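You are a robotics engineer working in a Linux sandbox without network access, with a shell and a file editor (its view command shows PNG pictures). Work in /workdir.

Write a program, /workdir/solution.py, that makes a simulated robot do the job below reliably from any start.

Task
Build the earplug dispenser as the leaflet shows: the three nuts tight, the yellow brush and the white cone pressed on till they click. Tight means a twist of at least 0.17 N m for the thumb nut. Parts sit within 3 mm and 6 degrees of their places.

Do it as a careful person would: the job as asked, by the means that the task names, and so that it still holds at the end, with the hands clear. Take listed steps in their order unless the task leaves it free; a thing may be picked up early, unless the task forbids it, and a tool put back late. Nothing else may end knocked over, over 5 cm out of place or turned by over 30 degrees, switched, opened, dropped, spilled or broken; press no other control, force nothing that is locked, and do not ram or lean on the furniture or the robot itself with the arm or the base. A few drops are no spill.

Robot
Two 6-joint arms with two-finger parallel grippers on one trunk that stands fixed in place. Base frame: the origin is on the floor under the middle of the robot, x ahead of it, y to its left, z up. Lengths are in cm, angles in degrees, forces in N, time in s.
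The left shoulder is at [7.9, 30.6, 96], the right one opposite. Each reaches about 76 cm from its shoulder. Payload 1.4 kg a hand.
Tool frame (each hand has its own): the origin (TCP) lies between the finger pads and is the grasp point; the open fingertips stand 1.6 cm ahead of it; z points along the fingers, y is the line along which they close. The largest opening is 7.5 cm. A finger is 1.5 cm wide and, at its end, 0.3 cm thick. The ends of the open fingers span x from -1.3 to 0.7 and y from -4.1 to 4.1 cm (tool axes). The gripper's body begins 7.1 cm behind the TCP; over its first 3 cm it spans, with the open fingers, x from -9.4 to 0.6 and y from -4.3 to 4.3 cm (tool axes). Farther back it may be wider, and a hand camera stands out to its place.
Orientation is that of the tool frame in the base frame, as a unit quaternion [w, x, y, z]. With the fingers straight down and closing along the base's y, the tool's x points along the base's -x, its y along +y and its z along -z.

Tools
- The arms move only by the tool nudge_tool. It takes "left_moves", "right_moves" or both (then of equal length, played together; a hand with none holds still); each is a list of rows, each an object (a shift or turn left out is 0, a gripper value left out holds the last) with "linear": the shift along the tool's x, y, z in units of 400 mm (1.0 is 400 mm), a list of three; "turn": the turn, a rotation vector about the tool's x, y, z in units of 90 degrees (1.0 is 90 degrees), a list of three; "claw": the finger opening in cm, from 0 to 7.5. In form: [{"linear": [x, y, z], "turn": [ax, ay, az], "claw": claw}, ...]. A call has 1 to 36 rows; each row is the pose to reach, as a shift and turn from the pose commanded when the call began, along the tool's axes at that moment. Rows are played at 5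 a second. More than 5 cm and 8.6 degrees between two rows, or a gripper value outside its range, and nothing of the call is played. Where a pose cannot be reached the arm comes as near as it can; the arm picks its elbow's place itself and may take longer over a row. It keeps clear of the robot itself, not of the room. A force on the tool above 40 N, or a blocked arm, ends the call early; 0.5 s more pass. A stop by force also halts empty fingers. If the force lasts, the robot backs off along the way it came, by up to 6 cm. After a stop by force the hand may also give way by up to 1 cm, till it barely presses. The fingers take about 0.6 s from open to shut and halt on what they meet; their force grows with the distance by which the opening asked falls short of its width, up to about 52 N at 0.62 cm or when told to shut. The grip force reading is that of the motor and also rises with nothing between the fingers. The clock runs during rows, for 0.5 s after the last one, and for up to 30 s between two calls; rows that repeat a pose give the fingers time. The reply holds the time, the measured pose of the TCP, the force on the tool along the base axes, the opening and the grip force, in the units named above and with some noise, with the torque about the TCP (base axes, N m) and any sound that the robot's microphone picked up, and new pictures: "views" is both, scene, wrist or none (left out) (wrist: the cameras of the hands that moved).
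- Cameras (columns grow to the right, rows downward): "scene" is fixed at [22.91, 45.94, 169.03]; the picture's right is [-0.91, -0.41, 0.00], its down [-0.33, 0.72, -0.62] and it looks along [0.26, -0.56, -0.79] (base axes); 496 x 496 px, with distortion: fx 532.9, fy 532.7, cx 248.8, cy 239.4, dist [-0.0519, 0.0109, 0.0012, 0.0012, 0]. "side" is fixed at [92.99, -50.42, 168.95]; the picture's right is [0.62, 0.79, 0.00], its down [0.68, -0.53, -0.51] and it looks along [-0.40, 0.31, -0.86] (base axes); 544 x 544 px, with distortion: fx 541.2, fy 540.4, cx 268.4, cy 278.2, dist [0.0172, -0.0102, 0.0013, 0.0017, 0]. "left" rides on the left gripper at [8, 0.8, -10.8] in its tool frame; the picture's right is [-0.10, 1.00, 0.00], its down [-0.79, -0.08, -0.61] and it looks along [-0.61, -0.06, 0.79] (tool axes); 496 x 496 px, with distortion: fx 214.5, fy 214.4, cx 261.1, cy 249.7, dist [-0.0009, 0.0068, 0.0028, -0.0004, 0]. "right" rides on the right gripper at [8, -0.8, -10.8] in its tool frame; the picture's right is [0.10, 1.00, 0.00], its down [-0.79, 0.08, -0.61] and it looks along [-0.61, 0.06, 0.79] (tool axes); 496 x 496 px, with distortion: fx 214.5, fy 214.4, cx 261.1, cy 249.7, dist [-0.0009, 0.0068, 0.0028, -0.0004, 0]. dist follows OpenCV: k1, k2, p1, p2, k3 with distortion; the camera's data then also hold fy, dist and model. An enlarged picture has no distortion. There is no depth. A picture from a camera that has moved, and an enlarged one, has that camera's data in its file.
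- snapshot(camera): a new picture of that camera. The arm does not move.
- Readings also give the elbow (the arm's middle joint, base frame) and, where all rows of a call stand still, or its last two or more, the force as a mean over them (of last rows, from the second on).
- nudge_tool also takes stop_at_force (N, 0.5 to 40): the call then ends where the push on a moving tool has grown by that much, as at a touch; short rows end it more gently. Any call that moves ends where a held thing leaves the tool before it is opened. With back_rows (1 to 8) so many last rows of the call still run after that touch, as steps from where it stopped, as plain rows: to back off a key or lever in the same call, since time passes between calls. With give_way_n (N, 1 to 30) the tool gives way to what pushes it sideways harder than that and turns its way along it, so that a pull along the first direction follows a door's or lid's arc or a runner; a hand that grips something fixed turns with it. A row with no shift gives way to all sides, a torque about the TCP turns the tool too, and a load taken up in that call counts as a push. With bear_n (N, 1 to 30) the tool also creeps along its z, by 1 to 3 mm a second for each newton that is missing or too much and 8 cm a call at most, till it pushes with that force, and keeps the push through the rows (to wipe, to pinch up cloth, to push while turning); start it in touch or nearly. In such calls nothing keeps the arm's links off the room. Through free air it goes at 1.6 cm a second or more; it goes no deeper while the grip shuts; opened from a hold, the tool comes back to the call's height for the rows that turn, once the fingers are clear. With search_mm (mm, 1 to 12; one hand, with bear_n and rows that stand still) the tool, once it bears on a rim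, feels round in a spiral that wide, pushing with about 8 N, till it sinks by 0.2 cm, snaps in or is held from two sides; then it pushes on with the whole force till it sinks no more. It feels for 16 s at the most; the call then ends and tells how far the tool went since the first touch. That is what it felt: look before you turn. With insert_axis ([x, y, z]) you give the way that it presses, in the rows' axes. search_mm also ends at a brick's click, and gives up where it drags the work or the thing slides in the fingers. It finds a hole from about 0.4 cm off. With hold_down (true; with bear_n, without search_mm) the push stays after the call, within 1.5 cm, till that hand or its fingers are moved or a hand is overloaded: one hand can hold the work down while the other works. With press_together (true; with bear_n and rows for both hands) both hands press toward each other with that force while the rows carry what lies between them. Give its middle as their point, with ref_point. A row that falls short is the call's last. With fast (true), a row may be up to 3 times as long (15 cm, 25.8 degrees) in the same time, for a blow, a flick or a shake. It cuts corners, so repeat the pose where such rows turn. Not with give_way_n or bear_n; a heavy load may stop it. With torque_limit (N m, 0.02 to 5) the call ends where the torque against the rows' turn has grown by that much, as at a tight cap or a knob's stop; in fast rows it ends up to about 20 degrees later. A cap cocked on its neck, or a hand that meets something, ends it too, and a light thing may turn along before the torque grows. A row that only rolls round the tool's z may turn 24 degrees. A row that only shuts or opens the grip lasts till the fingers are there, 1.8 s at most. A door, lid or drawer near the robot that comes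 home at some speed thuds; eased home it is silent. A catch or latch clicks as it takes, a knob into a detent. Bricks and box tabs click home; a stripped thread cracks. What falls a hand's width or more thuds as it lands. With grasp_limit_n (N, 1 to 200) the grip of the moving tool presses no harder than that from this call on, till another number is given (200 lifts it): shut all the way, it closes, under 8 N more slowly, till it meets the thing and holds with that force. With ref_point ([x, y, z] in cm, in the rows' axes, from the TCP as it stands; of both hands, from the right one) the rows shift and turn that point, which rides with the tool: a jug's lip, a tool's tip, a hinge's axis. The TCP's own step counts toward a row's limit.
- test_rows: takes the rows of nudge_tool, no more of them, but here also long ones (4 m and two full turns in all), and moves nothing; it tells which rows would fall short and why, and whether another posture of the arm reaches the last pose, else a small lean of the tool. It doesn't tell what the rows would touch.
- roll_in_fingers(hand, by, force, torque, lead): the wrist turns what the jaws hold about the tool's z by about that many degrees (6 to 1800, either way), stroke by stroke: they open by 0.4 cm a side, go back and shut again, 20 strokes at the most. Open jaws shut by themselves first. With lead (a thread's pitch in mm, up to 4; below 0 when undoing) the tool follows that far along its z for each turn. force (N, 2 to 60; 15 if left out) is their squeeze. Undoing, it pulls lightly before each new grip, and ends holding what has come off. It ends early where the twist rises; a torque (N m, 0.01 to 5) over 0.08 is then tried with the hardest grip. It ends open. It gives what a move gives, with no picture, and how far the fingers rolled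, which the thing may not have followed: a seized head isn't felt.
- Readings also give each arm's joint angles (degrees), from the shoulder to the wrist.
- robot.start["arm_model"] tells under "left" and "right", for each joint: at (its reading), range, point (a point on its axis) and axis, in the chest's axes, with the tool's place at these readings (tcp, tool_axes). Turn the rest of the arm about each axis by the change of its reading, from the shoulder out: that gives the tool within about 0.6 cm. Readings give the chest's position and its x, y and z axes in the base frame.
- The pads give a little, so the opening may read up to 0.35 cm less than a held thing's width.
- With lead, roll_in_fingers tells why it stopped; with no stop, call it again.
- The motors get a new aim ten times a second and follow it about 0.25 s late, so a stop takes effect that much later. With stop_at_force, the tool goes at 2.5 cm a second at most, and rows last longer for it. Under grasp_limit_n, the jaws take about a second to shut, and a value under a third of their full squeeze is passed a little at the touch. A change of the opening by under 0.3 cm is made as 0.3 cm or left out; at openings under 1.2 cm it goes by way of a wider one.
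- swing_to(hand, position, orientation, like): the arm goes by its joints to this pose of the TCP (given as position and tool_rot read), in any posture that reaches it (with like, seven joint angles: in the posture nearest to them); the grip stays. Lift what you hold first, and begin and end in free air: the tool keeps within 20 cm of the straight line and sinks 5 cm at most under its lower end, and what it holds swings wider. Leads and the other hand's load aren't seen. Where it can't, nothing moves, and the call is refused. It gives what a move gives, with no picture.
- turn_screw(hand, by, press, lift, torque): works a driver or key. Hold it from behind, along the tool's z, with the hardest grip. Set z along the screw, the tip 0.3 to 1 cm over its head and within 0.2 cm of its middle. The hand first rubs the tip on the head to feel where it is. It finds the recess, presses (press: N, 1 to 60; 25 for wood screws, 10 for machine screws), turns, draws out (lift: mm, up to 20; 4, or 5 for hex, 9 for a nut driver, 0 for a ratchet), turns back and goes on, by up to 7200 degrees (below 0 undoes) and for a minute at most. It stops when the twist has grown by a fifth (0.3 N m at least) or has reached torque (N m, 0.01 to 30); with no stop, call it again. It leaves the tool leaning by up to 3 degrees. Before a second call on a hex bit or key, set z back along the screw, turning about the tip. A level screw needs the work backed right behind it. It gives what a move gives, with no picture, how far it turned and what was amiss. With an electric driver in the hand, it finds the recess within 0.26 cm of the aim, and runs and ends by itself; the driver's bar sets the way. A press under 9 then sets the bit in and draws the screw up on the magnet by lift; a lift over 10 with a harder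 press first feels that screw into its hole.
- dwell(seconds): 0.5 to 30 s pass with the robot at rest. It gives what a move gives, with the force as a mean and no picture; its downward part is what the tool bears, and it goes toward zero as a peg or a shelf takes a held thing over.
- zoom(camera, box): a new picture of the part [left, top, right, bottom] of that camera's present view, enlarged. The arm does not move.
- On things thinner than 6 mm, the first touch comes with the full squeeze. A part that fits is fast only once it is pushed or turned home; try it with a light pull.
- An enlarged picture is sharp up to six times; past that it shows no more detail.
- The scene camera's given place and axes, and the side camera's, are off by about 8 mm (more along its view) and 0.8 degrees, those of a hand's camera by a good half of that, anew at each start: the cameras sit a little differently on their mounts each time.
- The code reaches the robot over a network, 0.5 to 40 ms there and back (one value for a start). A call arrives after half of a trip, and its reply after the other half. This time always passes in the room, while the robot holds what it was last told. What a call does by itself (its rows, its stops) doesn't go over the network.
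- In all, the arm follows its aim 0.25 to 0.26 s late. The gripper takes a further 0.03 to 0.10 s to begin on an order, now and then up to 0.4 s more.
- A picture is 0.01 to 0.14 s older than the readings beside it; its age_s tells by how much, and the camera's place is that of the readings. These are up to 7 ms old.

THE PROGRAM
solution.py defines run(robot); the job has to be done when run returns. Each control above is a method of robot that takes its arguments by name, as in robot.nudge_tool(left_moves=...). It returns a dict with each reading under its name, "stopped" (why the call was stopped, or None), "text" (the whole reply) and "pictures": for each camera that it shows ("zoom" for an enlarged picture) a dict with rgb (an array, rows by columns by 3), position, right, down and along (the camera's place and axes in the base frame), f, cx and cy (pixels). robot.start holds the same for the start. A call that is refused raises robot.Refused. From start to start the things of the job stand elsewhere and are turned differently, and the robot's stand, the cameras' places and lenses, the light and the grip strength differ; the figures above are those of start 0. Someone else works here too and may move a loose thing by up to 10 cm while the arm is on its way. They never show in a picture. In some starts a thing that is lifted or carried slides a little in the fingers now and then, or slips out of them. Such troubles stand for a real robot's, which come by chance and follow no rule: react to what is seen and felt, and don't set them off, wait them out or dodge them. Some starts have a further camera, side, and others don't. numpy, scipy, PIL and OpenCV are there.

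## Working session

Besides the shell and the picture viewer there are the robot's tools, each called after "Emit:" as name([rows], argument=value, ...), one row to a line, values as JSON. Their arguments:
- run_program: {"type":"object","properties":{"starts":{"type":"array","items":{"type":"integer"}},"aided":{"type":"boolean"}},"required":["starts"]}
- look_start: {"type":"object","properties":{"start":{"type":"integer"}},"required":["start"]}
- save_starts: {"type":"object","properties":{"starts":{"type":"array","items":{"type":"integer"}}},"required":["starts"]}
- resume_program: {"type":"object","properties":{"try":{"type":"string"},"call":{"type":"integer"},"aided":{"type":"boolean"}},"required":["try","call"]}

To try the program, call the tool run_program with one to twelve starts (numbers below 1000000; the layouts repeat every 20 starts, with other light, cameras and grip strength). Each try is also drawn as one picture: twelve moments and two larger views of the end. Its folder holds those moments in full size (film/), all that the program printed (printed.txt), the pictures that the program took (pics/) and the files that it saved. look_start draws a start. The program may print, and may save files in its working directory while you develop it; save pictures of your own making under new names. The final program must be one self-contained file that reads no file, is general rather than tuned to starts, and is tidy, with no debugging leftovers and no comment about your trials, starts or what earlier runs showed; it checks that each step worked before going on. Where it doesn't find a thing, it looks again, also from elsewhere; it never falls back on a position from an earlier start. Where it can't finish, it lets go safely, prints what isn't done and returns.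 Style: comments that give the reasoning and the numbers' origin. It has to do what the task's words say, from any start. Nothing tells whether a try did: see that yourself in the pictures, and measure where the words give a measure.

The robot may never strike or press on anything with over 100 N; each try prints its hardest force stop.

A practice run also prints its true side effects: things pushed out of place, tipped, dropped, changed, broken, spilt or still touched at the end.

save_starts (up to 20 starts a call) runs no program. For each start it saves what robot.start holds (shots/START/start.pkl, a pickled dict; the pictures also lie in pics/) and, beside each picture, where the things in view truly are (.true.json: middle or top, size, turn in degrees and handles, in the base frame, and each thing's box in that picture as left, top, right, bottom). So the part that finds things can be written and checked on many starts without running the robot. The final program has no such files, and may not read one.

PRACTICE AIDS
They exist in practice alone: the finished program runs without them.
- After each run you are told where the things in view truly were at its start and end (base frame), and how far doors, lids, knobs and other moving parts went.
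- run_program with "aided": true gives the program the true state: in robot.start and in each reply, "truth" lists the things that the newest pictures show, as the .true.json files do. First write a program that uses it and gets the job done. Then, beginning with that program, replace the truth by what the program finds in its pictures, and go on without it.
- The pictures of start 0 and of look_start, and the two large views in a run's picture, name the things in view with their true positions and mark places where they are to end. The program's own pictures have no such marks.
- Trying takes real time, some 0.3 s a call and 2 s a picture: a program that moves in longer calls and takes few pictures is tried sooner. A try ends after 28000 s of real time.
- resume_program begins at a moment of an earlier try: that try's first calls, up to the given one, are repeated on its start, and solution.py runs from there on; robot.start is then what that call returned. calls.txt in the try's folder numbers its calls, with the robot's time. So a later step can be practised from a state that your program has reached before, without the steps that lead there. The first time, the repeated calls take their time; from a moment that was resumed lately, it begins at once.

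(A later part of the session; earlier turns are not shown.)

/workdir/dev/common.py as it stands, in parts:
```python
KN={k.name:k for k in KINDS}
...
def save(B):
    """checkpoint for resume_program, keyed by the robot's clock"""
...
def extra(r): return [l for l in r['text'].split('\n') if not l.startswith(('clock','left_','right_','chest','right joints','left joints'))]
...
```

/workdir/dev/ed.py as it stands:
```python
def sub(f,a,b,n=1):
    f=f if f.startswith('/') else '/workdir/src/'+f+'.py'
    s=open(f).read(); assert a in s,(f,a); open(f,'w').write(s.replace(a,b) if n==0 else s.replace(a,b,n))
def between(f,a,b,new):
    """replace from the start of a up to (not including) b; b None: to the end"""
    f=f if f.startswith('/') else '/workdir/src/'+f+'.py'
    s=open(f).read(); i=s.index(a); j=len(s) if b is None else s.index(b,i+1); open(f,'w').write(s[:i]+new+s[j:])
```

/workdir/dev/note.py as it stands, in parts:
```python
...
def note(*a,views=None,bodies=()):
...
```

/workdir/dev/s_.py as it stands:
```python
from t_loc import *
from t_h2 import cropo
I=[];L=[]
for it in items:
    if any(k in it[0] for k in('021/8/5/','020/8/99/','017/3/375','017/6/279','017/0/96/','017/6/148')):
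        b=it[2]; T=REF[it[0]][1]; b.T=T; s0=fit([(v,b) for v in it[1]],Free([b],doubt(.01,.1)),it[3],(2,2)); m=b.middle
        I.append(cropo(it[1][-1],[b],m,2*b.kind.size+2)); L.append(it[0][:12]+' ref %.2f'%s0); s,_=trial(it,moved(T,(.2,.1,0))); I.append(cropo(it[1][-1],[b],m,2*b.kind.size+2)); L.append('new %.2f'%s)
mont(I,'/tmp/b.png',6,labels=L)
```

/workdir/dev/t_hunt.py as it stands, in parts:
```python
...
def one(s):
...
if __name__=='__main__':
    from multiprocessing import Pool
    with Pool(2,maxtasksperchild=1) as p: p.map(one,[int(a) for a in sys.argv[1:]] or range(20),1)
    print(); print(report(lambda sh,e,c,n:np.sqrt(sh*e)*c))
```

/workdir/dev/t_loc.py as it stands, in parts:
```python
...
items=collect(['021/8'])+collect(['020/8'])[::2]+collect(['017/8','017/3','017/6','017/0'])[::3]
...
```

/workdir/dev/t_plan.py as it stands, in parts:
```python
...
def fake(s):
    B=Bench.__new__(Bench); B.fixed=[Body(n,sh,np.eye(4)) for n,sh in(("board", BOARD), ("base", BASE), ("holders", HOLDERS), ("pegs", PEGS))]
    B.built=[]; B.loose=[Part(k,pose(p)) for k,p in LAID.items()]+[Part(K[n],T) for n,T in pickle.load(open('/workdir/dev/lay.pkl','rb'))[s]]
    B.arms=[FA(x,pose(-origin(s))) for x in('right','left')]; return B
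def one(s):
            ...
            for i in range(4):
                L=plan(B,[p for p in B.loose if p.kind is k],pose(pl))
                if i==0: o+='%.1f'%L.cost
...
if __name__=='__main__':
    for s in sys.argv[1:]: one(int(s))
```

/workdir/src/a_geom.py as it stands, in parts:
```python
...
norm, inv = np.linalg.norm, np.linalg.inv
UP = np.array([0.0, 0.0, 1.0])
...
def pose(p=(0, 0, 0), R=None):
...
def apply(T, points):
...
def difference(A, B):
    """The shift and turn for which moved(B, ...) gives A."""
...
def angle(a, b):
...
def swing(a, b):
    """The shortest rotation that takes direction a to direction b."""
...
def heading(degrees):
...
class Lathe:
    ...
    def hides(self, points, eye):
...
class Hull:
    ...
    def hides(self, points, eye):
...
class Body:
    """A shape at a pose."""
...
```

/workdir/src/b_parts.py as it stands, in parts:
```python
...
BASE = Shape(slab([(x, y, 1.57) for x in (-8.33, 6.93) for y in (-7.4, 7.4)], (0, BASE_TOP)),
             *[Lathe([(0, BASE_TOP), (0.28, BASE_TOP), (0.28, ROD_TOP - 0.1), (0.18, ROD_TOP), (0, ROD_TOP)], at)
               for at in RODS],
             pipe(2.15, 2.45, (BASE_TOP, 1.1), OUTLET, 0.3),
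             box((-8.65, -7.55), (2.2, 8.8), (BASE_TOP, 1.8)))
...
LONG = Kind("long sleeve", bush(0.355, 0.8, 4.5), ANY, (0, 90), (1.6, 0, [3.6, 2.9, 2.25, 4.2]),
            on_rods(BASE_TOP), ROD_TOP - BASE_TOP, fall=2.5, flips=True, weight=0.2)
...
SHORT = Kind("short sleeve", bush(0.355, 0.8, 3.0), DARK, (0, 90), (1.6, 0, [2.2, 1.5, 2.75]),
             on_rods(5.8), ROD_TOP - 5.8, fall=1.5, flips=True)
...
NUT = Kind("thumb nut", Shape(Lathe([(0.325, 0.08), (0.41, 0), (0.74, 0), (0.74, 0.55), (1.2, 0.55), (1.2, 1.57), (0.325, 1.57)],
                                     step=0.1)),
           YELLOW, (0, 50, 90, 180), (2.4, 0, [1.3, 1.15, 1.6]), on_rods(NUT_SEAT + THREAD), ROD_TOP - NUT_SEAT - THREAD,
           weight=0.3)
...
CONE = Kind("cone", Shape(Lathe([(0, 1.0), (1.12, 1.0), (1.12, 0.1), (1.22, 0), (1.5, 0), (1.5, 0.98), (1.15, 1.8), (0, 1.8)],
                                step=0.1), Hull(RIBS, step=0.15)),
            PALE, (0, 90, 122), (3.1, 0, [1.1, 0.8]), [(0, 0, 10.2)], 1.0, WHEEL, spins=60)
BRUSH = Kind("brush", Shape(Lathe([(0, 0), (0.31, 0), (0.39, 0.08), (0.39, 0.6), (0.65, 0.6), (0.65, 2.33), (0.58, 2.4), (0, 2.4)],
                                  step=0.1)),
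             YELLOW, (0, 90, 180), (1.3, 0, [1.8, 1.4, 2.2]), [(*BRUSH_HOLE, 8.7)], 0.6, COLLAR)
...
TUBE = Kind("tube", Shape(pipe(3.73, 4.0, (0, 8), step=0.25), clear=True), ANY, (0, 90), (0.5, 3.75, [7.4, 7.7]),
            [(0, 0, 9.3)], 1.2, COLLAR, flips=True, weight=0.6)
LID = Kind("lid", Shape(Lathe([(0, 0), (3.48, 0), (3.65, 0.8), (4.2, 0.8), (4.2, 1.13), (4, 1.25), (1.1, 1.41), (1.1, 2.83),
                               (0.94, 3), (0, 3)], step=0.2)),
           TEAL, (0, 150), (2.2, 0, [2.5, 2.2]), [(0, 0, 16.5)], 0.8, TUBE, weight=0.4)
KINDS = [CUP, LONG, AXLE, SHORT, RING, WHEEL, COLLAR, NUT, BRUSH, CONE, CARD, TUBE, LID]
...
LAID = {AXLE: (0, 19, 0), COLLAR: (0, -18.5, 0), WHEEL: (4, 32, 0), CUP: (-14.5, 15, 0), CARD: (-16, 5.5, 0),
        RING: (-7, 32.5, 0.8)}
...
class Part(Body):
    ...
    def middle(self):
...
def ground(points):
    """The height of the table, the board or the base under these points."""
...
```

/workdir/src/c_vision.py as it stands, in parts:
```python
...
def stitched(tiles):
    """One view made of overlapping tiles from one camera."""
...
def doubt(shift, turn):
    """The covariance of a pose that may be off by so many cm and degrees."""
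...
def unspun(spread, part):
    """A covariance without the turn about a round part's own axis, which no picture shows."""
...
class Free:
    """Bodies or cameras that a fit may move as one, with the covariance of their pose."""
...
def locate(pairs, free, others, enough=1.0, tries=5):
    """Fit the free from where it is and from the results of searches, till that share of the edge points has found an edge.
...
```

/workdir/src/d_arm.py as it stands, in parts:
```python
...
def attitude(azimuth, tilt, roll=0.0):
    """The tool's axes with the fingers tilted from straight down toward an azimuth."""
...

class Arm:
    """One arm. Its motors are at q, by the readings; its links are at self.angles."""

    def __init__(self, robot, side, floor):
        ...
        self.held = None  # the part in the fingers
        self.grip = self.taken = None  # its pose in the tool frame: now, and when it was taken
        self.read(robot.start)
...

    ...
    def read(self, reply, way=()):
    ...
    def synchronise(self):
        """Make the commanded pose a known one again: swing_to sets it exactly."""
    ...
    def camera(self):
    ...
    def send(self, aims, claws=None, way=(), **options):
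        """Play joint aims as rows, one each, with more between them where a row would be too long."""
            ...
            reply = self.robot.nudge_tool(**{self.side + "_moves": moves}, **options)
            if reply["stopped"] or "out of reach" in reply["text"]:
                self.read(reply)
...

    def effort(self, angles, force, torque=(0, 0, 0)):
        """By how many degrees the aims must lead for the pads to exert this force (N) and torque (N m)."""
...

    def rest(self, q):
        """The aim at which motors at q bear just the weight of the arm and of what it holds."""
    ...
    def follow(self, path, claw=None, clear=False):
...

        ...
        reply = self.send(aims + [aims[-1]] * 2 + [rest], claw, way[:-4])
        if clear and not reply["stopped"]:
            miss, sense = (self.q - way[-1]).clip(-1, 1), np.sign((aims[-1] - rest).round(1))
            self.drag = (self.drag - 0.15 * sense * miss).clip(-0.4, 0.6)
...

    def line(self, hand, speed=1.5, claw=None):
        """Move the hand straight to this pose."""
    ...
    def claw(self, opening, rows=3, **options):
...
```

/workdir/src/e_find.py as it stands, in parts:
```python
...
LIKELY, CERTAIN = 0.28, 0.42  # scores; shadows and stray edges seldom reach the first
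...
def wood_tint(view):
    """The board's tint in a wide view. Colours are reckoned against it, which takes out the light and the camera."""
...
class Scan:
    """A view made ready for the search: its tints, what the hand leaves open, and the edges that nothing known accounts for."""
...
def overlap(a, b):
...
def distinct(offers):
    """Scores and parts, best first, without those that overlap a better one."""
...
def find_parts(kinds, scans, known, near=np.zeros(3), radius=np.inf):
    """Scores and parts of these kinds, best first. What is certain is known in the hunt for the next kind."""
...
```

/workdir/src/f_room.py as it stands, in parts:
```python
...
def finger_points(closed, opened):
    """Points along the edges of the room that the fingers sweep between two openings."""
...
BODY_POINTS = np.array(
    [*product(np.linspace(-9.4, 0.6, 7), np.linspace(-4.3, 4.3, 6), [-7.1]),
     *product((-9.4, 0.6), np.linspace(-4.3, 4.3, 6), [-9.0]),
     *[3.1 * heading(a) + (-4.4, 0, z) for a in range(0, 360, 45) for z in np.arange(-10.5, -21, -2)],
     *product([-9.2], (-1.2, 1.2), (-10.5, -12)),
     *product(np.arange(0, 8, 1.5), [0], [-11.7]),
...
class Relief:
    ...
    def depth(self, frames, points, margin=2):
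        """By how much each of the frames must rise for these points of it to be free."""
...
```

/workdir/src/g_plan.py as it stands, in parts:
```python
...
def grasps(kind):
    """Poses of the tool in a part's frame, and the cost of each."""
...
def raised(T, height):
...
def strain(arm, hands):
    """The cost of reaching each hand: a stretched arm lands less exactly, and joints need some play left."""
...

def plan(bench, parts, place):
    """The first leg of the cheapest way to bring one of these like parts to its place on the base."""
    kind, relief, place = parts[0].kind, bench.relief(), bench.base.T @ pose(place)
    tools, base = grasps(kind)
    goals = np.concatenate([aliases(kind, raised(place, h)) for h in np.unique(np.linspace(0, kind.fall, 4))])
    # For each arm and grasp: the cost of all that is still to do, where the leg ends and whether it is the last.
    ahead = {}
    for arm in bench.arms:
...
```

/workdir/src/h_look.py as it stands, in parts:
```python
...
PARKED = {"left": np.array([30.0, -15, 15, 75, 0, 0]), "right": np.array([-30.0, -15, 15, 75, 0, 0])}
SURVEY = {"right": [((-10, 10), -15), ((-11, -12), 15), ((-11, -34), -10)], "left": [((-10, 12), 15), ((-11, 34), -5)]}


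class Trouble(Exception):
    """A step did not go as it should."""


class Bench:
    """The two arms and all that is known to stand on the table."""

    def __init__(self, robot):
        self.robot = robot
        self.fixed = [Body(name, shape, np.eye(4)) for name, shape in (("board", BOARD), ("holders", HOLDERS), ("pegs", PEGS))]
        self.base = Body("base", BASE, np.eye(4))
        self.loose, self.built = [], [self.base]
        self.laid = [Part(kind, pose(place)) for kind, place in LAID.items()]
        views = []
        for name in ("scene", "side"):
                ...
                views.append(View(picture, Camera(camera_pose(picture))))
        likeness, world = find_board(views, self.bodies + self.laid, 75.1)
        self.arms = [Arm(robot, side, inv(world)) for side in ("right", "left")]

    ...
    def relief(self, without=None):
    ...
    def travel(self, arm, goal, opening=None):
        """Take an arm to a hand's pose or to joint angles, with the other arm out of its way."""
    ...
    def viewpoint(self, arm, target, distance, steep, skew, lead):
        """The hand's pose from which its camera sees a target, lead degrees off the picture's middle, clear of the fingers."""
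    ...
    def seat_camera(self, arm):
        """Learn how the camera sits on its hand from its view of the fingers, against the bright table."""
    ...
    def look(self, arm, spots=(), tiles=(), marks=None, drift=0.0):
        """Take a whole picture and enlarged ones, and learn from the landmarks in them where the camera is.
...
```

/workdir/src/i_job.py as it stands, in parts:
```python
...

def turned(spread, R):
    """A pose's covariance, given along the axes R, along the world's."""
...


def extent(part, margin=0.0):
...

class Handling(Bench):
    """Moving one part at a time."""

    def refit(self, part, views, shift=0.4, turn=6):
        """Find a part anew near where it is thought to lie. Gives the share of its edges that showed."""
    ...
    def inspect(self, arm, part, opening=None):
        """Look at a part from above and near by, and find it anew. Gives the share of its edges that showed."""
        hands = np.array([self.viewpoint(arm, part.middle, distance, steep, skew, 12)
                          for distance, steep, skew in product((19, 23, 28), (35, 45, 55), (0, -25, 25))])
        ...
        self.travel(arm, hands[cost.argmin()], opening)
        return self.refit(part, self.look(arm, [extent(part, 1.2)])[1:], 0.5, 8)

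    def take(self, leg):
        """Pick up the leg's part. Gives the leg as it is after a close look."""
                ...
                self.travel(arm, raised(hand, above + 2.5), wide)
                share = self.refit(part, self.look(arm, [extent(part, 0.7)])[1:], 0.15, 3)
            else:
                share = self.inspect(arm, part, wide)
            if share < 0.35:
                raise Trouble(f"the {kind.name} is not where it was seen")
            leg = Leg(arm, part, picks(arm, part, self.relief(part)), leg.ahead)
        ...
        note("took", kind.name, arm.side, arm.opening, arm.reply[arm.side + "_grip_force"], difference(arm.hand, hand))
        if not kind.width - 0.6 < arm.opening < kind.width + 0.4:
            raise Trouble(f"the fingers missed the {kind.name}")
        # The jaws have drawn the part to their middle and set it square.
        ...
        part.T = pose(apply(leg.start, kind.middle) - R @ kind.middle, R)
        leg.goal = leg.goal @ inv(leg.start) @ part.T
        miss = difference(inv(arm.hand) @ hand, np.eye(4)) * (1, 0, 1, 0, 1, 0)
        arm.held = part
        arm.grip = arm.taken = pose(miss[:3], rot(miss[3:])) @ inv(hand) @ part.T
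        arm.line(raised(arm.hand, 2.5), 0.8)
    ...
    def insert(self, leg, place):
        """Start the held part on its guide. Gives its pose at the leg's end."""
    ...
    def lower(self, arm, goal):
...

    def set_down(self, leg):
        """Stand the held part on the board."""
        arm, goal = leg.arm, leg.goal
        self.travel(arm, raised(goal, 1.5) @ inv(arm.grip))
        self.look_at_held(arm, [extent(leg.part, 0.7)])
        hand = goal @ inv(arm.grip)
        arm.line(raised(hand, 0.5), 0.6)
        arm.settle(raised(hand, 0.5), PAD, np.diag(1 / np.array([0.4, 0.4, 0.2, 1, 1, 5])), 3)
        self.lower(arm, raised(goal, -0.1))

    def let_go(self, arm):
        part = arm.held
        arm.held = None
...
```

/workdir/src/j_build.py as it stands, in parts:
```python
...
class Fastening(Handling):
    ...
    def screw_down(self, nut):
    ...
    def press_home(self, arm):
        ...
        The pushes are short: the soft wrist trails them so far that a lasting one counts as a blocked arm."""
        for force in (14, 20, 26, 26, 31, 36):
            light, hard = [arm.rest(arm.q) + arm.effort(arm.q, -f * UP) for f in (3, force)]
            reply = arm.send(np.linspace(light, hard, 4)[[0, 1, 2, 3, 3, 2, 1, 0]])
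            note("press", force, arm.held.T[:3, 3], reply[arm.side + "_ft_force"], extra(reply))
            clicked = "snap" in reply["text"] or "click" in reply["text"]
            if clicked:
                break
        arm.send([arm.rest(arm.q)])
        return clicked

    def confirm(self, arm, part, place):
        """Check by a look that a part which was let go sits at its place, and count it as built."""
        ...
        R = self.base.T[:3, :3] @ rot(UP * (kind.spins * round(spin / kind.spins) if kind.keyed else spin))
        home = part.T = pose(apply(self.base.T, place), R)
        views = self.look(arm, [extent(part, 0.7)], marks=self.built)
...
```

```bash
cd /workdir && tail -21 /tmp/hunt.txt; cat > /tmp/e.py <<'EOF'
import sys; sys.path.insert(0,'/workdir/dev')
from ed import *
between('h_look','SURVEY = ','class Bench','\n\n')
sub('d_arm','class Arm:','''class Trouble(Exception):
    """A step did not go as it should."""


class Gone(Trouble):
    """A part is not where it was thought to be."""


class Arm:''')
sub('d_arm','''        self.grip = self.taken = None''','''        self.clicked = False  # whether a clip was heard to go home
        self.grip = self.taken = None''')
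between('d_arm','''            if reply["stopped"] or "out of reach"''','    def effort','''            self.clicked |= "snap" in reply["text"] or "click" in reply["text"]
            if reply["stopped"] or "out of reach" in reply["text"]:
                note("STOP", extra(reply))
                self.read(reply)
                self.synchronise()
                break
        else:
            self.read(reply, way)
        if self.held and not self.clasps(self.held.kind):
            raise Gone(f"the {self.held.name} slipped out of the fingers")
        return reply

    def clasps(self, kind):
        """Whether the opening suits a part of this kind; the pads give by up to 0.35 cm."""
        return max(kind.width - 0.7, kind.width / 3) < self.opening < kind.width + 0.4

''')
sub('d_arm','''        if clear and not reply["stopped"]:
''','''        if reply["stopped"]:
            raise Trouble(reply["stopped"])
        if clear:
''')
open('/workdir/src/h_look.py','a').write('''

# ---------------------------------------------------------------- looking for parts

SURVEY = {"right": [((-11, -34, 0), -10), ((-11, -12, 0), 15), ((-10, 10, 0), -15)],
          "left": [((-10, 12, 0), 15), ((-11, 32, 0), 15), ((-10, 38, 0), -25)]}
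TILES = [(left, top, 176) for top in (0, 140) for left in (0, 160, 320)]
SCATTERED = [LID, NUT, SHORT, BRUSH, CONE, LONG, TUBE]  # the easiest to tell come first


class Searching(Bench):
    """Keeping the list of loose parts complete."""

    def lookout(self, arm, points, options, but=None):
        """The cost and the hand's pose of the best view of some points. Earlier options of viewpoint are preferred."""
        hands = np.array([self.viewpoint(arm, points.mean(0), *option) for option in product(*options)])
        free = self.relief().depth(hands, np.r_[finger_points(0, 7.5), BODY_POINTS]) < -2
        hidden = [np.any([body.hides(points + 0.2 * UP, eye) for body in self.bodies if body is not but], 0).mean()
                  for eye in (hands @ arm.seat)[:, :3, 3]]
        cost = strain(arm, hands).clip(0, 50) + np.linspace(0, 1.8, len(hands)) + 5 * np.array(hidden) + 100 * ~free
        return cost.min(), hands[cost.argmin()]

    def scan(self, arm, hand, target, spots=(), tiles=()):
        self.travel(arm, hand, 7)
        views = self.look(arm, spots, tiles, self.fixed + self.built + [part for part in self.loose if part.kind.keyed])
        return Scan(stitched(views[1:]), 0.9 * norm(views[0].camera.T[:3, 3] - target), wood_tint(views[0]), self.bodies)

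    def around(self, point, radius):
        """Scans of a round patch from two sides."""
        ring, scans = point + radius * np.array([heading(a) for a in range(0, 360, 45)]), []
        for skews in ((-25, -8), (25, 8)):
            options = ((23 + radius, 30 + radius), (30, 41, 52), skews, [10 + radius])
            ways = [(*self.lookout(arm, np.array([point + UP]), options), arm) for arm in self.arms]
            _, hand, arm = min(ways, key=lambda way: way[0] + norm(way[2].hand[:3, 3] - point) / 30)
            scans.append(self.scan(arm, hand, point, [np.r_[ring, [point + min(radius, 5) * UP]]]))
        return scans

    def missing(self, kind):
        return len(kind.places) - sum(part.kind is kind for part in self.loose + self.built[1:])

    def accept(self, offers, least):
        for score, part in distinct(offers):
            if score > least and self.missing(part.kind) and not any(overlap(part, other) for other in self.loose):
                note("found", part.name, score, part.middle, angle(part.T[:3, 2], UP))
                self.loose.append(part)

    def gather(self, offers):
        """Take missing parts from among these scores and parts. Doubtful ones get a closer look first."""
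        checked = []
        for score, part in offers:
            if 0.7 * LIKELY < score < CERTAIN and self.missing(part.kind):
                rivals = sorted([s for s, other in checked if other.kind is part.kind and other not in self.loose])
                if len(rivals) < self.missing(part.kind) or score > 0.75 * rivals[-self.missing(part.kind)]:
                    scans = self.around(part.middle, part.kind.size + 2)
                    was = score, part.middle
                    score, part = (find_parts([part.kind], scans, self.bodies, part.middle, 2.5) + [(0, part)])[0]
                    note("closer", part.name, *was, score, part.middle, angle(part.T[:3, 2], UP), views=[scans[-1].view], bodies=[part])
            checked.append((score, part))
            self.accept(checked, CERTAIN)
        self.accept(checked, LIKELY)

    def survey(self, kinds, askew=0):
        """Look over the whole table for parts of these kinds."""
        scans = [self.scan(arm, self.viewpoint(arm, np.array(target), 40, 32, skew + askew, 25), target, tiles=TILES)
                 for arm in self.arms for target, skew in SURVEY[arm.side]]
        offers = find_parts(kinds, scans, self.bodies)
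        scans.clear()
        self.gather(offers)

    def seek(self, part):
        """Look for a part round the place where it was last seen."""
        self.loose.remove(part)
        near = np.r_[part.middle[:2], 0]
        self.gather(find_parts([part.kind], self.around(near, 14), self.bodies, near, 14))
''')
sub('h_look','''        self.loose, self.built = [], [self.base]
        self.laid = [Part(kind, pose(place)) for kind, place in LAID.items()]
''','''        self.loose, self.built = [Part(kind, pose(place)) for kind, place in LAID.items()], [self.base]
''')
sub('h_look','self.bodies + self.laid','self.bodies')
sub('i_job','class Handling(Bench)','class Handling(Searching)')
between('i_job','        hands = np.array([self.viewpoint(arm, part.middle','        return self.refit(part, self.look(arm, [extent(part, 1.2)])','''        self.travel(arm, self.lookout(arm, extent(part), NEAR_VIEWS, part)[1], opening)
''')
sub('i_job','def turned','NEAR_VIEWS = ((19, 23, 28), (35, 45, 55), (0, -25, 25), [12])\n\n\ndef turned')
sub('i_job','raise Trouble(f"the {kind.name} is not where','raise Gone(f"the {kind.name} is not where')
sub('i_job','''        if not kind.width - 0.6 < arm.opening < kind.width + 0.4:
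            raise Trouble(f"the fingers missed''','''        if not arm.clasps(kind):
            arm.claw(max(opening, min(arm.opening + 0.5, 7.5)))
            raise Gone(f"the fingers missed''')
sub('i_job','''        leg.goal = leg.goal @ inv(leg.start) @ part.T
''','''        leg.start, leg.goal = part.T, leg.goal @ inv(leg.start) @ part.T
''')
sub('i_job','''        arm.held = part
''','''        arm.held, arm.clicked = part, False
''')
between('i_job','    def set_down','        self.travel(arm, raised(goal, 1.5)','''    def set_down(self, arm, goal):
        """Put the held part down and let go of it."""
        part = arm.held
''')
sub('i_job','[extent(leg.part, 0.7)])\n        hand = goal','[extent(part, 0.7)])\n        hand = goal')
sub('i_job','''        self.lower(arm, raised(goal, -0.1))
''','''        self.lower(arm, raised(goal, -0.1))
        self.let_go(arm)
        part.T = goal
''')
between('j_build','        for force in (14','    def confirm','''        for force in (14, 20, 26, 26, 31, 36):
            if not arm.clicked:
                light, hard = [arm.rest(arm.q) + arm.effort(arm.q, -f * UP) for f in (3, force)]
                reply = arm.send(np.linspace(light, hard, 4)[[0, 1, 2, 3, 3, 2, 1, 0]])
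                note("press", force, arm.held.T[:3, 3], reply[arm.side + "_ft_force"], extra(reply))
        if not arm.clicked:
            raise Trouble(f"the {arm.held.name} does not click")

''')
between('j_build','        home = part.T = pose(apply',None,'''        home = inv(self.base.T) @ pose(apply(self.base.T, place), R)
        for again in (False, True):
            part.T = self.base.T @ home
            if again:
                self.travel(arm, self.lookout(arm, extent(part), ((19, 24), (55, 45, 65), (-25, 25, 0), [12]), part)[1], 7)
            views = self.look(arm, [extent(part, 0.7)], drift=0.1)
            free = Free([part], unspun(doubt((0.1, 0.1, 0.2 + kind.fall / 2), 2.5 / kind.size), part), pose(part.middle))
            share = locate(list(product(views, [part])), free, self.bodies, tries=3)
            miss = difference(free.T, free.start)
            note("confirm", kind.name, share, miss, views=views, bodies=self.bodies)
            if share > 0.3 and norm(miss[:2]) < 0.35 and miss[2] < (0.4 if kind is NUT else 0.2) and np.abs(miss[3:]).max() < 5:
                part.T = self.base.T @ home
                self.loose.remove(part)
                self.built.append(part)
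                return
        raise (Trouble if share > 0.4 else Gone)(f"the {kind.name} does not sit at its place")


# ---------------------------------------------------------------- the whole job

class Job(Fastening):
    """The leaflet's steps in their order. A step that goes wrong is begun anew."""

    def carry(self, leg, place):
        """Do one leg. Tells whether its part is now at its place."""
        self.leg = leg = self.take(leg)
        arm, part = leg.arm, leg.part
        if not leg.last:
            self.set_down(arm, leg.goal)
            return False
        goal = self.insert(leg, place)
        if part.kind in (BRUSH, CONE):
            self.press_home(arm)
        else:
            self.lower(arm, goal)
        self.let_go(arm)
        self.confirm(arm, part, place)
        return True

    def recover(self, trouble):
        """Free the hand, putting what it holds back where it was taken, and find the part if it is gone."""
        arm, part = self.leg.arm, self.leg.part
        if arm.held and not isinstance(trouble, Gone):
            return self.set_down(arm, self.leg.start)
        arm.held = None
        if arm.reply[arm.side + "_grip_force"] > 4:
            arm.claw(min(arm.opening + 0.8, 7.5))
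        arm.line(raised(arm.hand, 4))
        if isinstance(trouble, Gone) and part in self.loose:
            self.seek(part)

    def bring(self, kind, place):
        """Bring a part of this kind to a place in the dispenser. Gives that part."""
        trouble, spoilt, surveys = None, [], [-14, 14, 0]
        for _ in range(16):
            try:
                if trouble:
                    self.recover(trouble)
                    trouble = None
                while surveys and not any(part.kind is kind for part in self.loose):
                    self.survey([kind], surveys.pop(0))
                parts = [part for part in self.loose if part.kind is kind]
                if not parts or len(spoilt) > 7:
                    break
                self.leg = plan(self, parts, place, spoilt)
                note("LEG", kind.name, self.leg.arm.side, self.leg.cost, self.leg.last, self.leg.arm.reply["clock"])
                if np.isinf(self.leg.cost):
                    raise Gone(f"the {kind.name} can't be reached")
                if self.carry(self.leg, place):
                    return self.leg.part
            except Trouble as new:
                note("TROUBLE", new)
                trouble = new
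                spoilt.append(self.leg.grasp)
        raise Trouble(f"the {kind.name} could not be found or put in")

    def build(self):
        for arm in self.arms[::-1]:
            self.seat_camera(arm)
        self.survey(SCATTERED)
        self.go_on()

    def go_on(self):
        for kind in KINDS:
            for place in kind.places[sum(part.kind is kind for part in self.built[1:]):]:
                save(self)
                part = self.bring(kind, np.array(place))
                if kind is NUT and SCREW:
                    save(self)
                    self.screw_down(part)
''')
sub('g_plan','def plan(bench, parts, place):','def plan(bench, parts, place, spoilt=()):')
sub('g_plan','''    tools, base = grasps(kind)
    goals''','''    tools, base = grasps(kind)
    for tool in spoilt:  # a grasp like one that went wrong costs more
        base = base + 1.5 * np.exp(-(norm(tools[:, :3, 2] - tool[:3, 2], axis=1) / 0.2) ** 2)
    goals''')
EOF
python /tmp/e.py; cd dev; cat > mklay.py <<'EOF'
from t_hunt import *
L={}
def lying(k,c,az,tilt=90): R=swing(UP,attitude(az,180-tilt)[:,2]); return pose(c-R@k.middle,R)
for s in range(20):
    F,T=pickle.load(open(f'/tmp/hunt{s}.pkl','rb')); out=[]
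    for m,c,t,tol in T:
        k=KN[m]; C=[M for sc,n,M,i in F if n==m and norm(apply(M,k.middle)[:2]-c)<(2.5 if tuple(c)==(-16.2,-23.5) else tol)]
        if C: out.append((m,C[0]))
        else: print(s,m,c,t); out.append((m,lying(k,np.r_[c,-.3],90) if t==90 else pose(np.r_[c,ground(np.r_[c,0])])))
    L[s]=out
pickle.dump(L,open('lay.pkl','wb'))
EOF
python mklay.py; cat > /tmp/e.py <<'EOF'
from ed import *
f='/workdir/dev/t_plan.py'
sub(f,'("base", BASE), ','');sub(f,'B.built=[];',"B.base=Body('base',BASE,np.eye(4)); B.built=[B.base];"); sub(f,'is k],pose(pl))','is k],np.array(pl))')
sub(f,"    for s in sys.argv[1:]: one(int(s))","    from multiprocessing import Pool\n    with Pool(2) as p: p.map(one,[int(a) for a in sys.argv[1:]] or range(20),1)")
EOF
cp /tmp/e.py s_.py; python s_.py; timeout 560 python t_plan.py
```

```text
0 |loe 53 43t90 40 (28) |she 60 57 52 (20) |tht 63 61 55t22 |coe 51t124 (23) |brh 56 (26) |tue 32t12 (16) |lid 46 (22)
1 |loe 56 52 39t90 (20) |she 57 55 54 (16) |tht 62 62 44 |coe 47 (18) |brh 40t91 (26) |tue 40 (16) |lid 48 (23)
2 |loe 53 49 38 (29) |she 63 58 46t91 (13) |tht 62 62 45 (24) |coe 45 (26) |brh 53 (27) |tue 40 (20) |lid 51t10 (22)
3 |loe 51 49 44 (27) |she 61 58 49 (21) |tht 62 60 52t90 (24) |coe 41 (21) |brh 57 (25) |tue 34t10 (17) |lid 49t13 (22)
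4 |loe 54 50 49 (30) |she 63 62 58 (17) |tht 62 61 61 (22) |coe 45 (21) |brh 49 (28) |tue 37t9 (28) |lid 50 (23)
5 |loe 49 48 46 (23) |she 61 56 45 (25) |tht 62 59t22 57t60 |coe 46 (17) |brh 57 (21) |tue 38 (16) |lid 50t11 (24)
6 |loe 49 47 46 (29) |she 61 55 41t90 (17) |tht 58 55 54t54 |coe 52t125 (19) |brh 55 (25) |tue 36 (15) |lid 48 (24)
7 |loe 54 48 47 (29) |she 63 63 56 (18) |tht 62 54 48t90 |coe 37 (21) |brh 52 (26) |tue 38t8 (14) |lid 49 (24)
8 |loe 44 43 42 (29) |she 50 50 50 (19) |tht 60 60 57 |coe 46 (19) |brh 52 (25) |tue 37 (15) |lid 45 (22)
9 |loe 54 50 49 (25) |she 62 61 54t90 |tht 60 59 57 (24) |coe 43 (19) |brh 55 (26) |tue 46t8 (28) |lid 48 (23)
10 |loe 46 35 30t92 (28) |she 55 54 53 (20) |tht 61@-15,-24 54 53 (20) |coe 39 (22) |brh 46 (24) |tue 28@16,17t26 (22) |lid 47 (21)
11 |loe 53 51 49 (30) |she 64 58 47 (18) |tht 61 60 53t30 |coe 39 (19) |brh 43t89 |tue 24 (22) |lid 51t9 (23)
12 |loe 51 47 45 (28) |she 58 58 54 (18) |tht 58 57 49t58 (24) |coe 48t125 (27) |brh 48 (27) |tue 35t9 (18) |lid 45t13 (22)
13 |loe 49 45 45 (28) |she 57 54 53 (19) |tht 58 57@-18,-24 44 |coe 35 (18) |brh 51 (23) |tue 30t8 (14) |lid 46 (21)
14 |loe 48 44t88 43 (29) |she 56 55 48 (21) |tht 60 60 46t90 |coe 43 (21) |brh 52 (26) |tue 35 (17) |lid 48t16 (21)
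15 |loe 50 48 47 (22) |she 53 51 44 (16) |tht 60 60 58 (22) |coe 47 (22) |brh 42t88 (26) |tue 40t8 (17) |lid 46 (23)
16 |loe 47 43 37 (26) |she 60 55 50 (20) |tht 59 53t22 53t55 |coe 45 (26) |brh 53 (27) |tue 35 (25) |lid 46 (22)
17 |loe 55 51 50 (27) |she 61 60 47t91 (19) |tht 64 61 49t89 |coe 44 (19) |brh 50 (23) |tue 39 (24) |lid 51t10 (23)
18 |loe 51 46 42 (23) |she 63 54 37 (35) |tht 60 57 54 (21) |coe 41 (21) |brh 53 (24) |tue 40t9 (18) |lid 48 (23)
19 |loe 49 44 38 (27) |she 59 55 54 (23) |tht 58 55 49 |coe 42 (24) |brh 54 (24) |tue 30t15 (26) |lid 46 (22)
3
10 tube [  8.7 -36.5] 14
1: |cu 0.0R36>36 |lo 0.2R56>56 0.1L60>60 5.0L14>76R40>40 |ax 0.4R54>54 |sh 0.2R56>56 0.0R48>48 0.0R40>40 |gl 2.9R56>56 |wh 1.7L62>62 |co 0.0R46>46 |th 0.0R59>60 0.5R49>52 3.0R51>52 |br 14.0L79>12R44>44 |co 2.4R44>44 |ca 2.6L54>54 |tu 0.2R56>56 |li 0.0R51>52 18s 334M
2: |cu 0.0R36>36 |lo 0.2R56>56 0.1L60>60 4.5L55>56R40>40 |ax 0.4R54>54 |sh 0.2R56>56 0.0R48>48 1.2R23>68 |gl 2.9R56>56 |wh 1.7L62>62 |co 0.0R42>42 |th 0.0R57>60 0.5R50>52 3.0R48>48 |br 7.9R44>44 |co 2.4R44>44 |ca 2.6L54>54 |tu 0.9R64>64 |li 0.0R51>56 13s 339M
0: |cu 0.0R36>36 |lo 0.2R56>56 5.0L14>76R48>48 9.2L54>52R40>40 |ax 0.4R54>54 |sh 0.0R60>60 0.0R48>48 0.0R41>40 |gl 2.9R56>56 |wh 1.7L62>62 |co 0.0R46>46 |th 0.0R59>60 0.2L54>56 0.1R57>36 |br 7.9R45>44 |co 7.8R20>23R46>44 |ca 2.6L54>54 |tu 0.1R51>56 |li 0.0R51>52 36s 334M
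3: |cu 0.0R32>32 |lo 0.0R55>56 0.6R56>56 4.0L43>44R36>36 |ax 0.0R54>54 |sh 0.0R56>56 0.0R44>44 3.3R51>48 |gl 1.5R52>52 |wh 3.8L66>66 |co 0.0R42>42 |th 0.0R54>56 0.4R42>44 2.4R42>48 |br 6.1R49>48 |co 6.7R50>48 |ca 3.4R22>22 |tu 1.6R66>72 |li 0.0R60>68 13s 339M
4: |cu 0.0R36>36 |lo 0.2R56>56 0.0R48>48 4.0L24>24R40>40 |ax 0.4R54>54 |sh 0.0R60>60 0.0R48>48 0.0R40>40 |gl 2.9R56>56 |wh 1.7L62>62 |co 0.0R46>46 |th 0.0R58>60 0.0L59>60 0.0R37>40 |br 7.9R45>44 |co 2.5R41>40 |ca 2.6L54>54 |tu 1.5R64>72 |li 0.0R51>52 13s 371M
5: |cu 0.0R36>36 |lo 0.2R56>56 0.0R48>48 0.8R60>60 |ax 0.4R54>54 |sh 0.0R60>60 0.0R48>48 2.4R50>48 |gl 2.9R56>56 |wh 1.7L62>62 |co 0.0R46>46 |th 0.0R58>60 0.7L78>64 2.7R12>48 |br 7.9R45>44 |co 2.4R44>44 |ca 2.6L54>54 |tu 0.0R52>52 |li 0.0R46>52 8s 339M
6: |cu 0.0R12>12 |lo 0.0R35>36 0.0R28>28 0.0R32>32 |ax 0.0R14>14 |sh 0.0R25>24 0.0R29>28 1.4R34>56 |gl 0.9R20>20 |wh 0.1R38>38 |co 0.0R10>10 |th 0.0R17>20 0.1R14>16 0.8R27>28 |br 1.7R17>16 |co 5.6R48>80R4>4 |ca 0.6L50>50 |tu 0.0R40>40 |li 0.0R15>16 15s 371M
7: |cu 0.0R36>36 |lo 0.2R56>56 0.1L60>60 4.0L24>24R40>40 |ax 0.4R54>54 |sh 0.0R60>60 0.0R48>48 0.0R40>40 |gl 2.9R56>56 |wh 1.7L62>62 |co 0.0R42>42 |th 0.0R58>60 0.5R50>52 2.7R42>48 |br 11.4R51>52 |co 2.8R41>40 |ca 2.6L54>54 |tu 2.2R65>72 |li 0.0R51>52 14s 339M
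8: |cu 0.0R36>36 |lo 0.2R56>56 0.2L56>56 4.0L32>32R40>40 |ax 0.4R54>54 |sh 0.2R57>56 0.0R49>48 0.0R41>40 |gl 2.9R56>56 |wh 1.7L62>62 |co 0.0R42>42 |th 0.0R58>60 0.0L57>60 0.0R38>40 |br 7.9R44>44 |co 2.4R44>44 |ca 2.6L54>54 |tu 0.1R56>56 |li 0.0R51>52 14s 371M
9: |cu 0.0R12>12 |lo 0.0R44>44 0.0R28>28 0.1R28>28 |ax 0.0R14>14 |sh 0.0R24>24 0.0R4>4 1.4R42>48 |gl 0.9R20>20 |wh 0.1R38>38 |co 0.0R10>10 |th 0.0R20>20 0.1R15>16 0.1R4>0 |br 1.7R16>16 |co 0.2R13>12 |ca 0.6L50>50 |tu 0.1R48>56 |li 0.0R15>16 13s 339M
10: |cu 0.0R36>36 |lo 0.3R55>56 1.5L55>56 6.1L20>68R40>40 |ax 0.4R54>54 |sh 0.0R60>60 0.0R48>48 0.0R40>40 |gl 2.9R56>56 |wh 1.7L62>62 |co 0.0R42>42 |th 0.0R58>60 0.5R50>52 0.0R38>40 |br 7.9R44>44 |co 2.7R41>40 |ca 2.6L54>54 |tu 0.2R56>56 |li 0.0R51>52 13s 371M
11: |cu 0.0R36>36 |lo 0.2R56>56 0.0R48>48 2.5R60>60 |ax 0.4R54>54 |sh 0.0R60>60 0.0R48>48 2.1R51>52 |gl 2.9R56>56 |wh 1.7L62>62 |co 0.0R46>46 |th 0.0R58>60 0.1L66>68 1.1R61>36 |br 17.4R4>2R58>32R44>44 |co 4.4R45>44 |ca 2.6L54>54 |tu 1.2R64>64 |li 0.0R47>52 32s 339M
13: |cu 0.0R36>36 |lo 0.3R56>56 0.1L60>60 0.9R60>60 |ax 0.4R54>54 |sh 0.0R60>60 0.0R53>52 0.0R40>40 |gl 2.9R56>56 |wh 1.7L62>62 |co 0.0R46>46 |th 0.0R58>60 0.5R51>52 3.6R53>56 |br 7.9R44>44 |co 4.9R41>40 |ca 2.6L54>54 |tu 1.5R66>72 |li 0.0R51>52 9s 348M
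12: |cu 0.0R36>36 |lo 0.2R56>56 0.1L60>60 4.0L19>20R40>40 |ax 0.4R54>54 |sh 0.0R60>60 0.0R48>48 0.0R40>40 |gl 2.9R56>56 |wh 1.7L62>62 |co 0.0R46>46 |th 0.0R59>60 0.0L58>60 2.7R14>44 |br 10.7R50>52 |co 7.7R22>19R46>44 |ca 2.6L54>54 |tu 2.1R64>72 |li 0.0R50>56 30s 371M
14: |cu 0.0R36>36 |lo 0.2R56>56 0.1L60>60 4.9L24>68R40>40 |ax 0.4R54>54 |sh 0.2R56>56 0.0R49>48 3.2R54>52 |gl 2.9R56>56 |wh 1.7L62>62 |co 0.0R46>46 |th 0.0R57>60 0.5R51>52 2.7R42>48 |br 7.9R44>44 |co 2.4R44>44 |ca 2.6L54>54 |tu 0.0R56>56 |li 0.0R47>56 16s 348M
15: |cu 0.0R32>32 |lo 0.0R56>56 0.0R48>48 1.2R56>56 |ax 0.0R54>54 |sh 0.0R60>60 0.0R44>44 3.7R54>52 |gl 1.5R52>52 |wh 3.8L66>66 |co 0.0R42>42 |th 0.0R53>56 0.4R42>44 0.2R37>40 |br 15.6R8>10R62>28R48>48 |co 2.1R40>40 |ca 3.4R22>22 |tu 2.4R65>72 |li 0.0R48>48 34s 371M
16: |cu 0.0R32>32 |lo 4.0L32>32R56>56 1.3L60>60 5.0L55>56R36>36 |ax 0.0R54>54 |sh 0.0R60>60 0.0R45>44 0.1R36>36 |gl 1.5R52>52 |wh 3.8L66>66 |co 0.1R38>38 |th 0.0R55>56 1.0R56>40 2.3R11>44 |br 6.1R48>48 |co 2.1R40>40 |ca 3.4R22>22 |tu 0.1R56>56 |li 0.0R47>48 20s 348M
17: |cu 0.0R36>36 |lo 0.2R56>56 0.0R48>48 4.0L20>20R40>40 |ax 0.4R54>54 |sh 0.0R60>60 0.0R48>48 1.1R23>68 |gl 2.9R56>56 |wh 1.7L62>62 |co 0.0R42>42 |th 0.0R58>60 0.5R51>52 3.3R42>48 |br 7.9R44>44 |co 2.4R44>44 |ca 2.6L54>54 |tu 0.0R56>56 |li 0.0R47>52 15s 371M
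18: |cu 0.0R12>12 |lo 0.0R28>28 0.0R28>28 0.1R51>52 |ax 0.0R14>14 |sh 0.0R38>36 0.0R5>4 0.0R30>28 |gl 0.9R20>20 |wh 0.1R38>38 |co 0.0R10>10 |th 0.0R20>20 0.1R14>16 0.1R38>40 |br 1.7R17>16 |co 0.9R26>24 |ca 0.6L50>50 |tu 0.2R47>56 |li 0.0R15>16 13s 348M
19: |cu 0.0R36>36 |lo 0.2R56>56 0.2L56>56 4.0L52>52R40>40 |ax 0.4R54>54 |sh 0.0R60>60 0.0R49>48 0.0R40>40 |gl 2.9R56>56 |wh 1.7L62>62 |co 0.0R46>46 |th 0.0R57>60 0.3L57>60 2.4R47>48 |br 7.9R45>44 |co 2.6R41>40 |ca 2.6L54>54 |tu 0.2R49>56 |li 0.0R51>52 13s 371M
```

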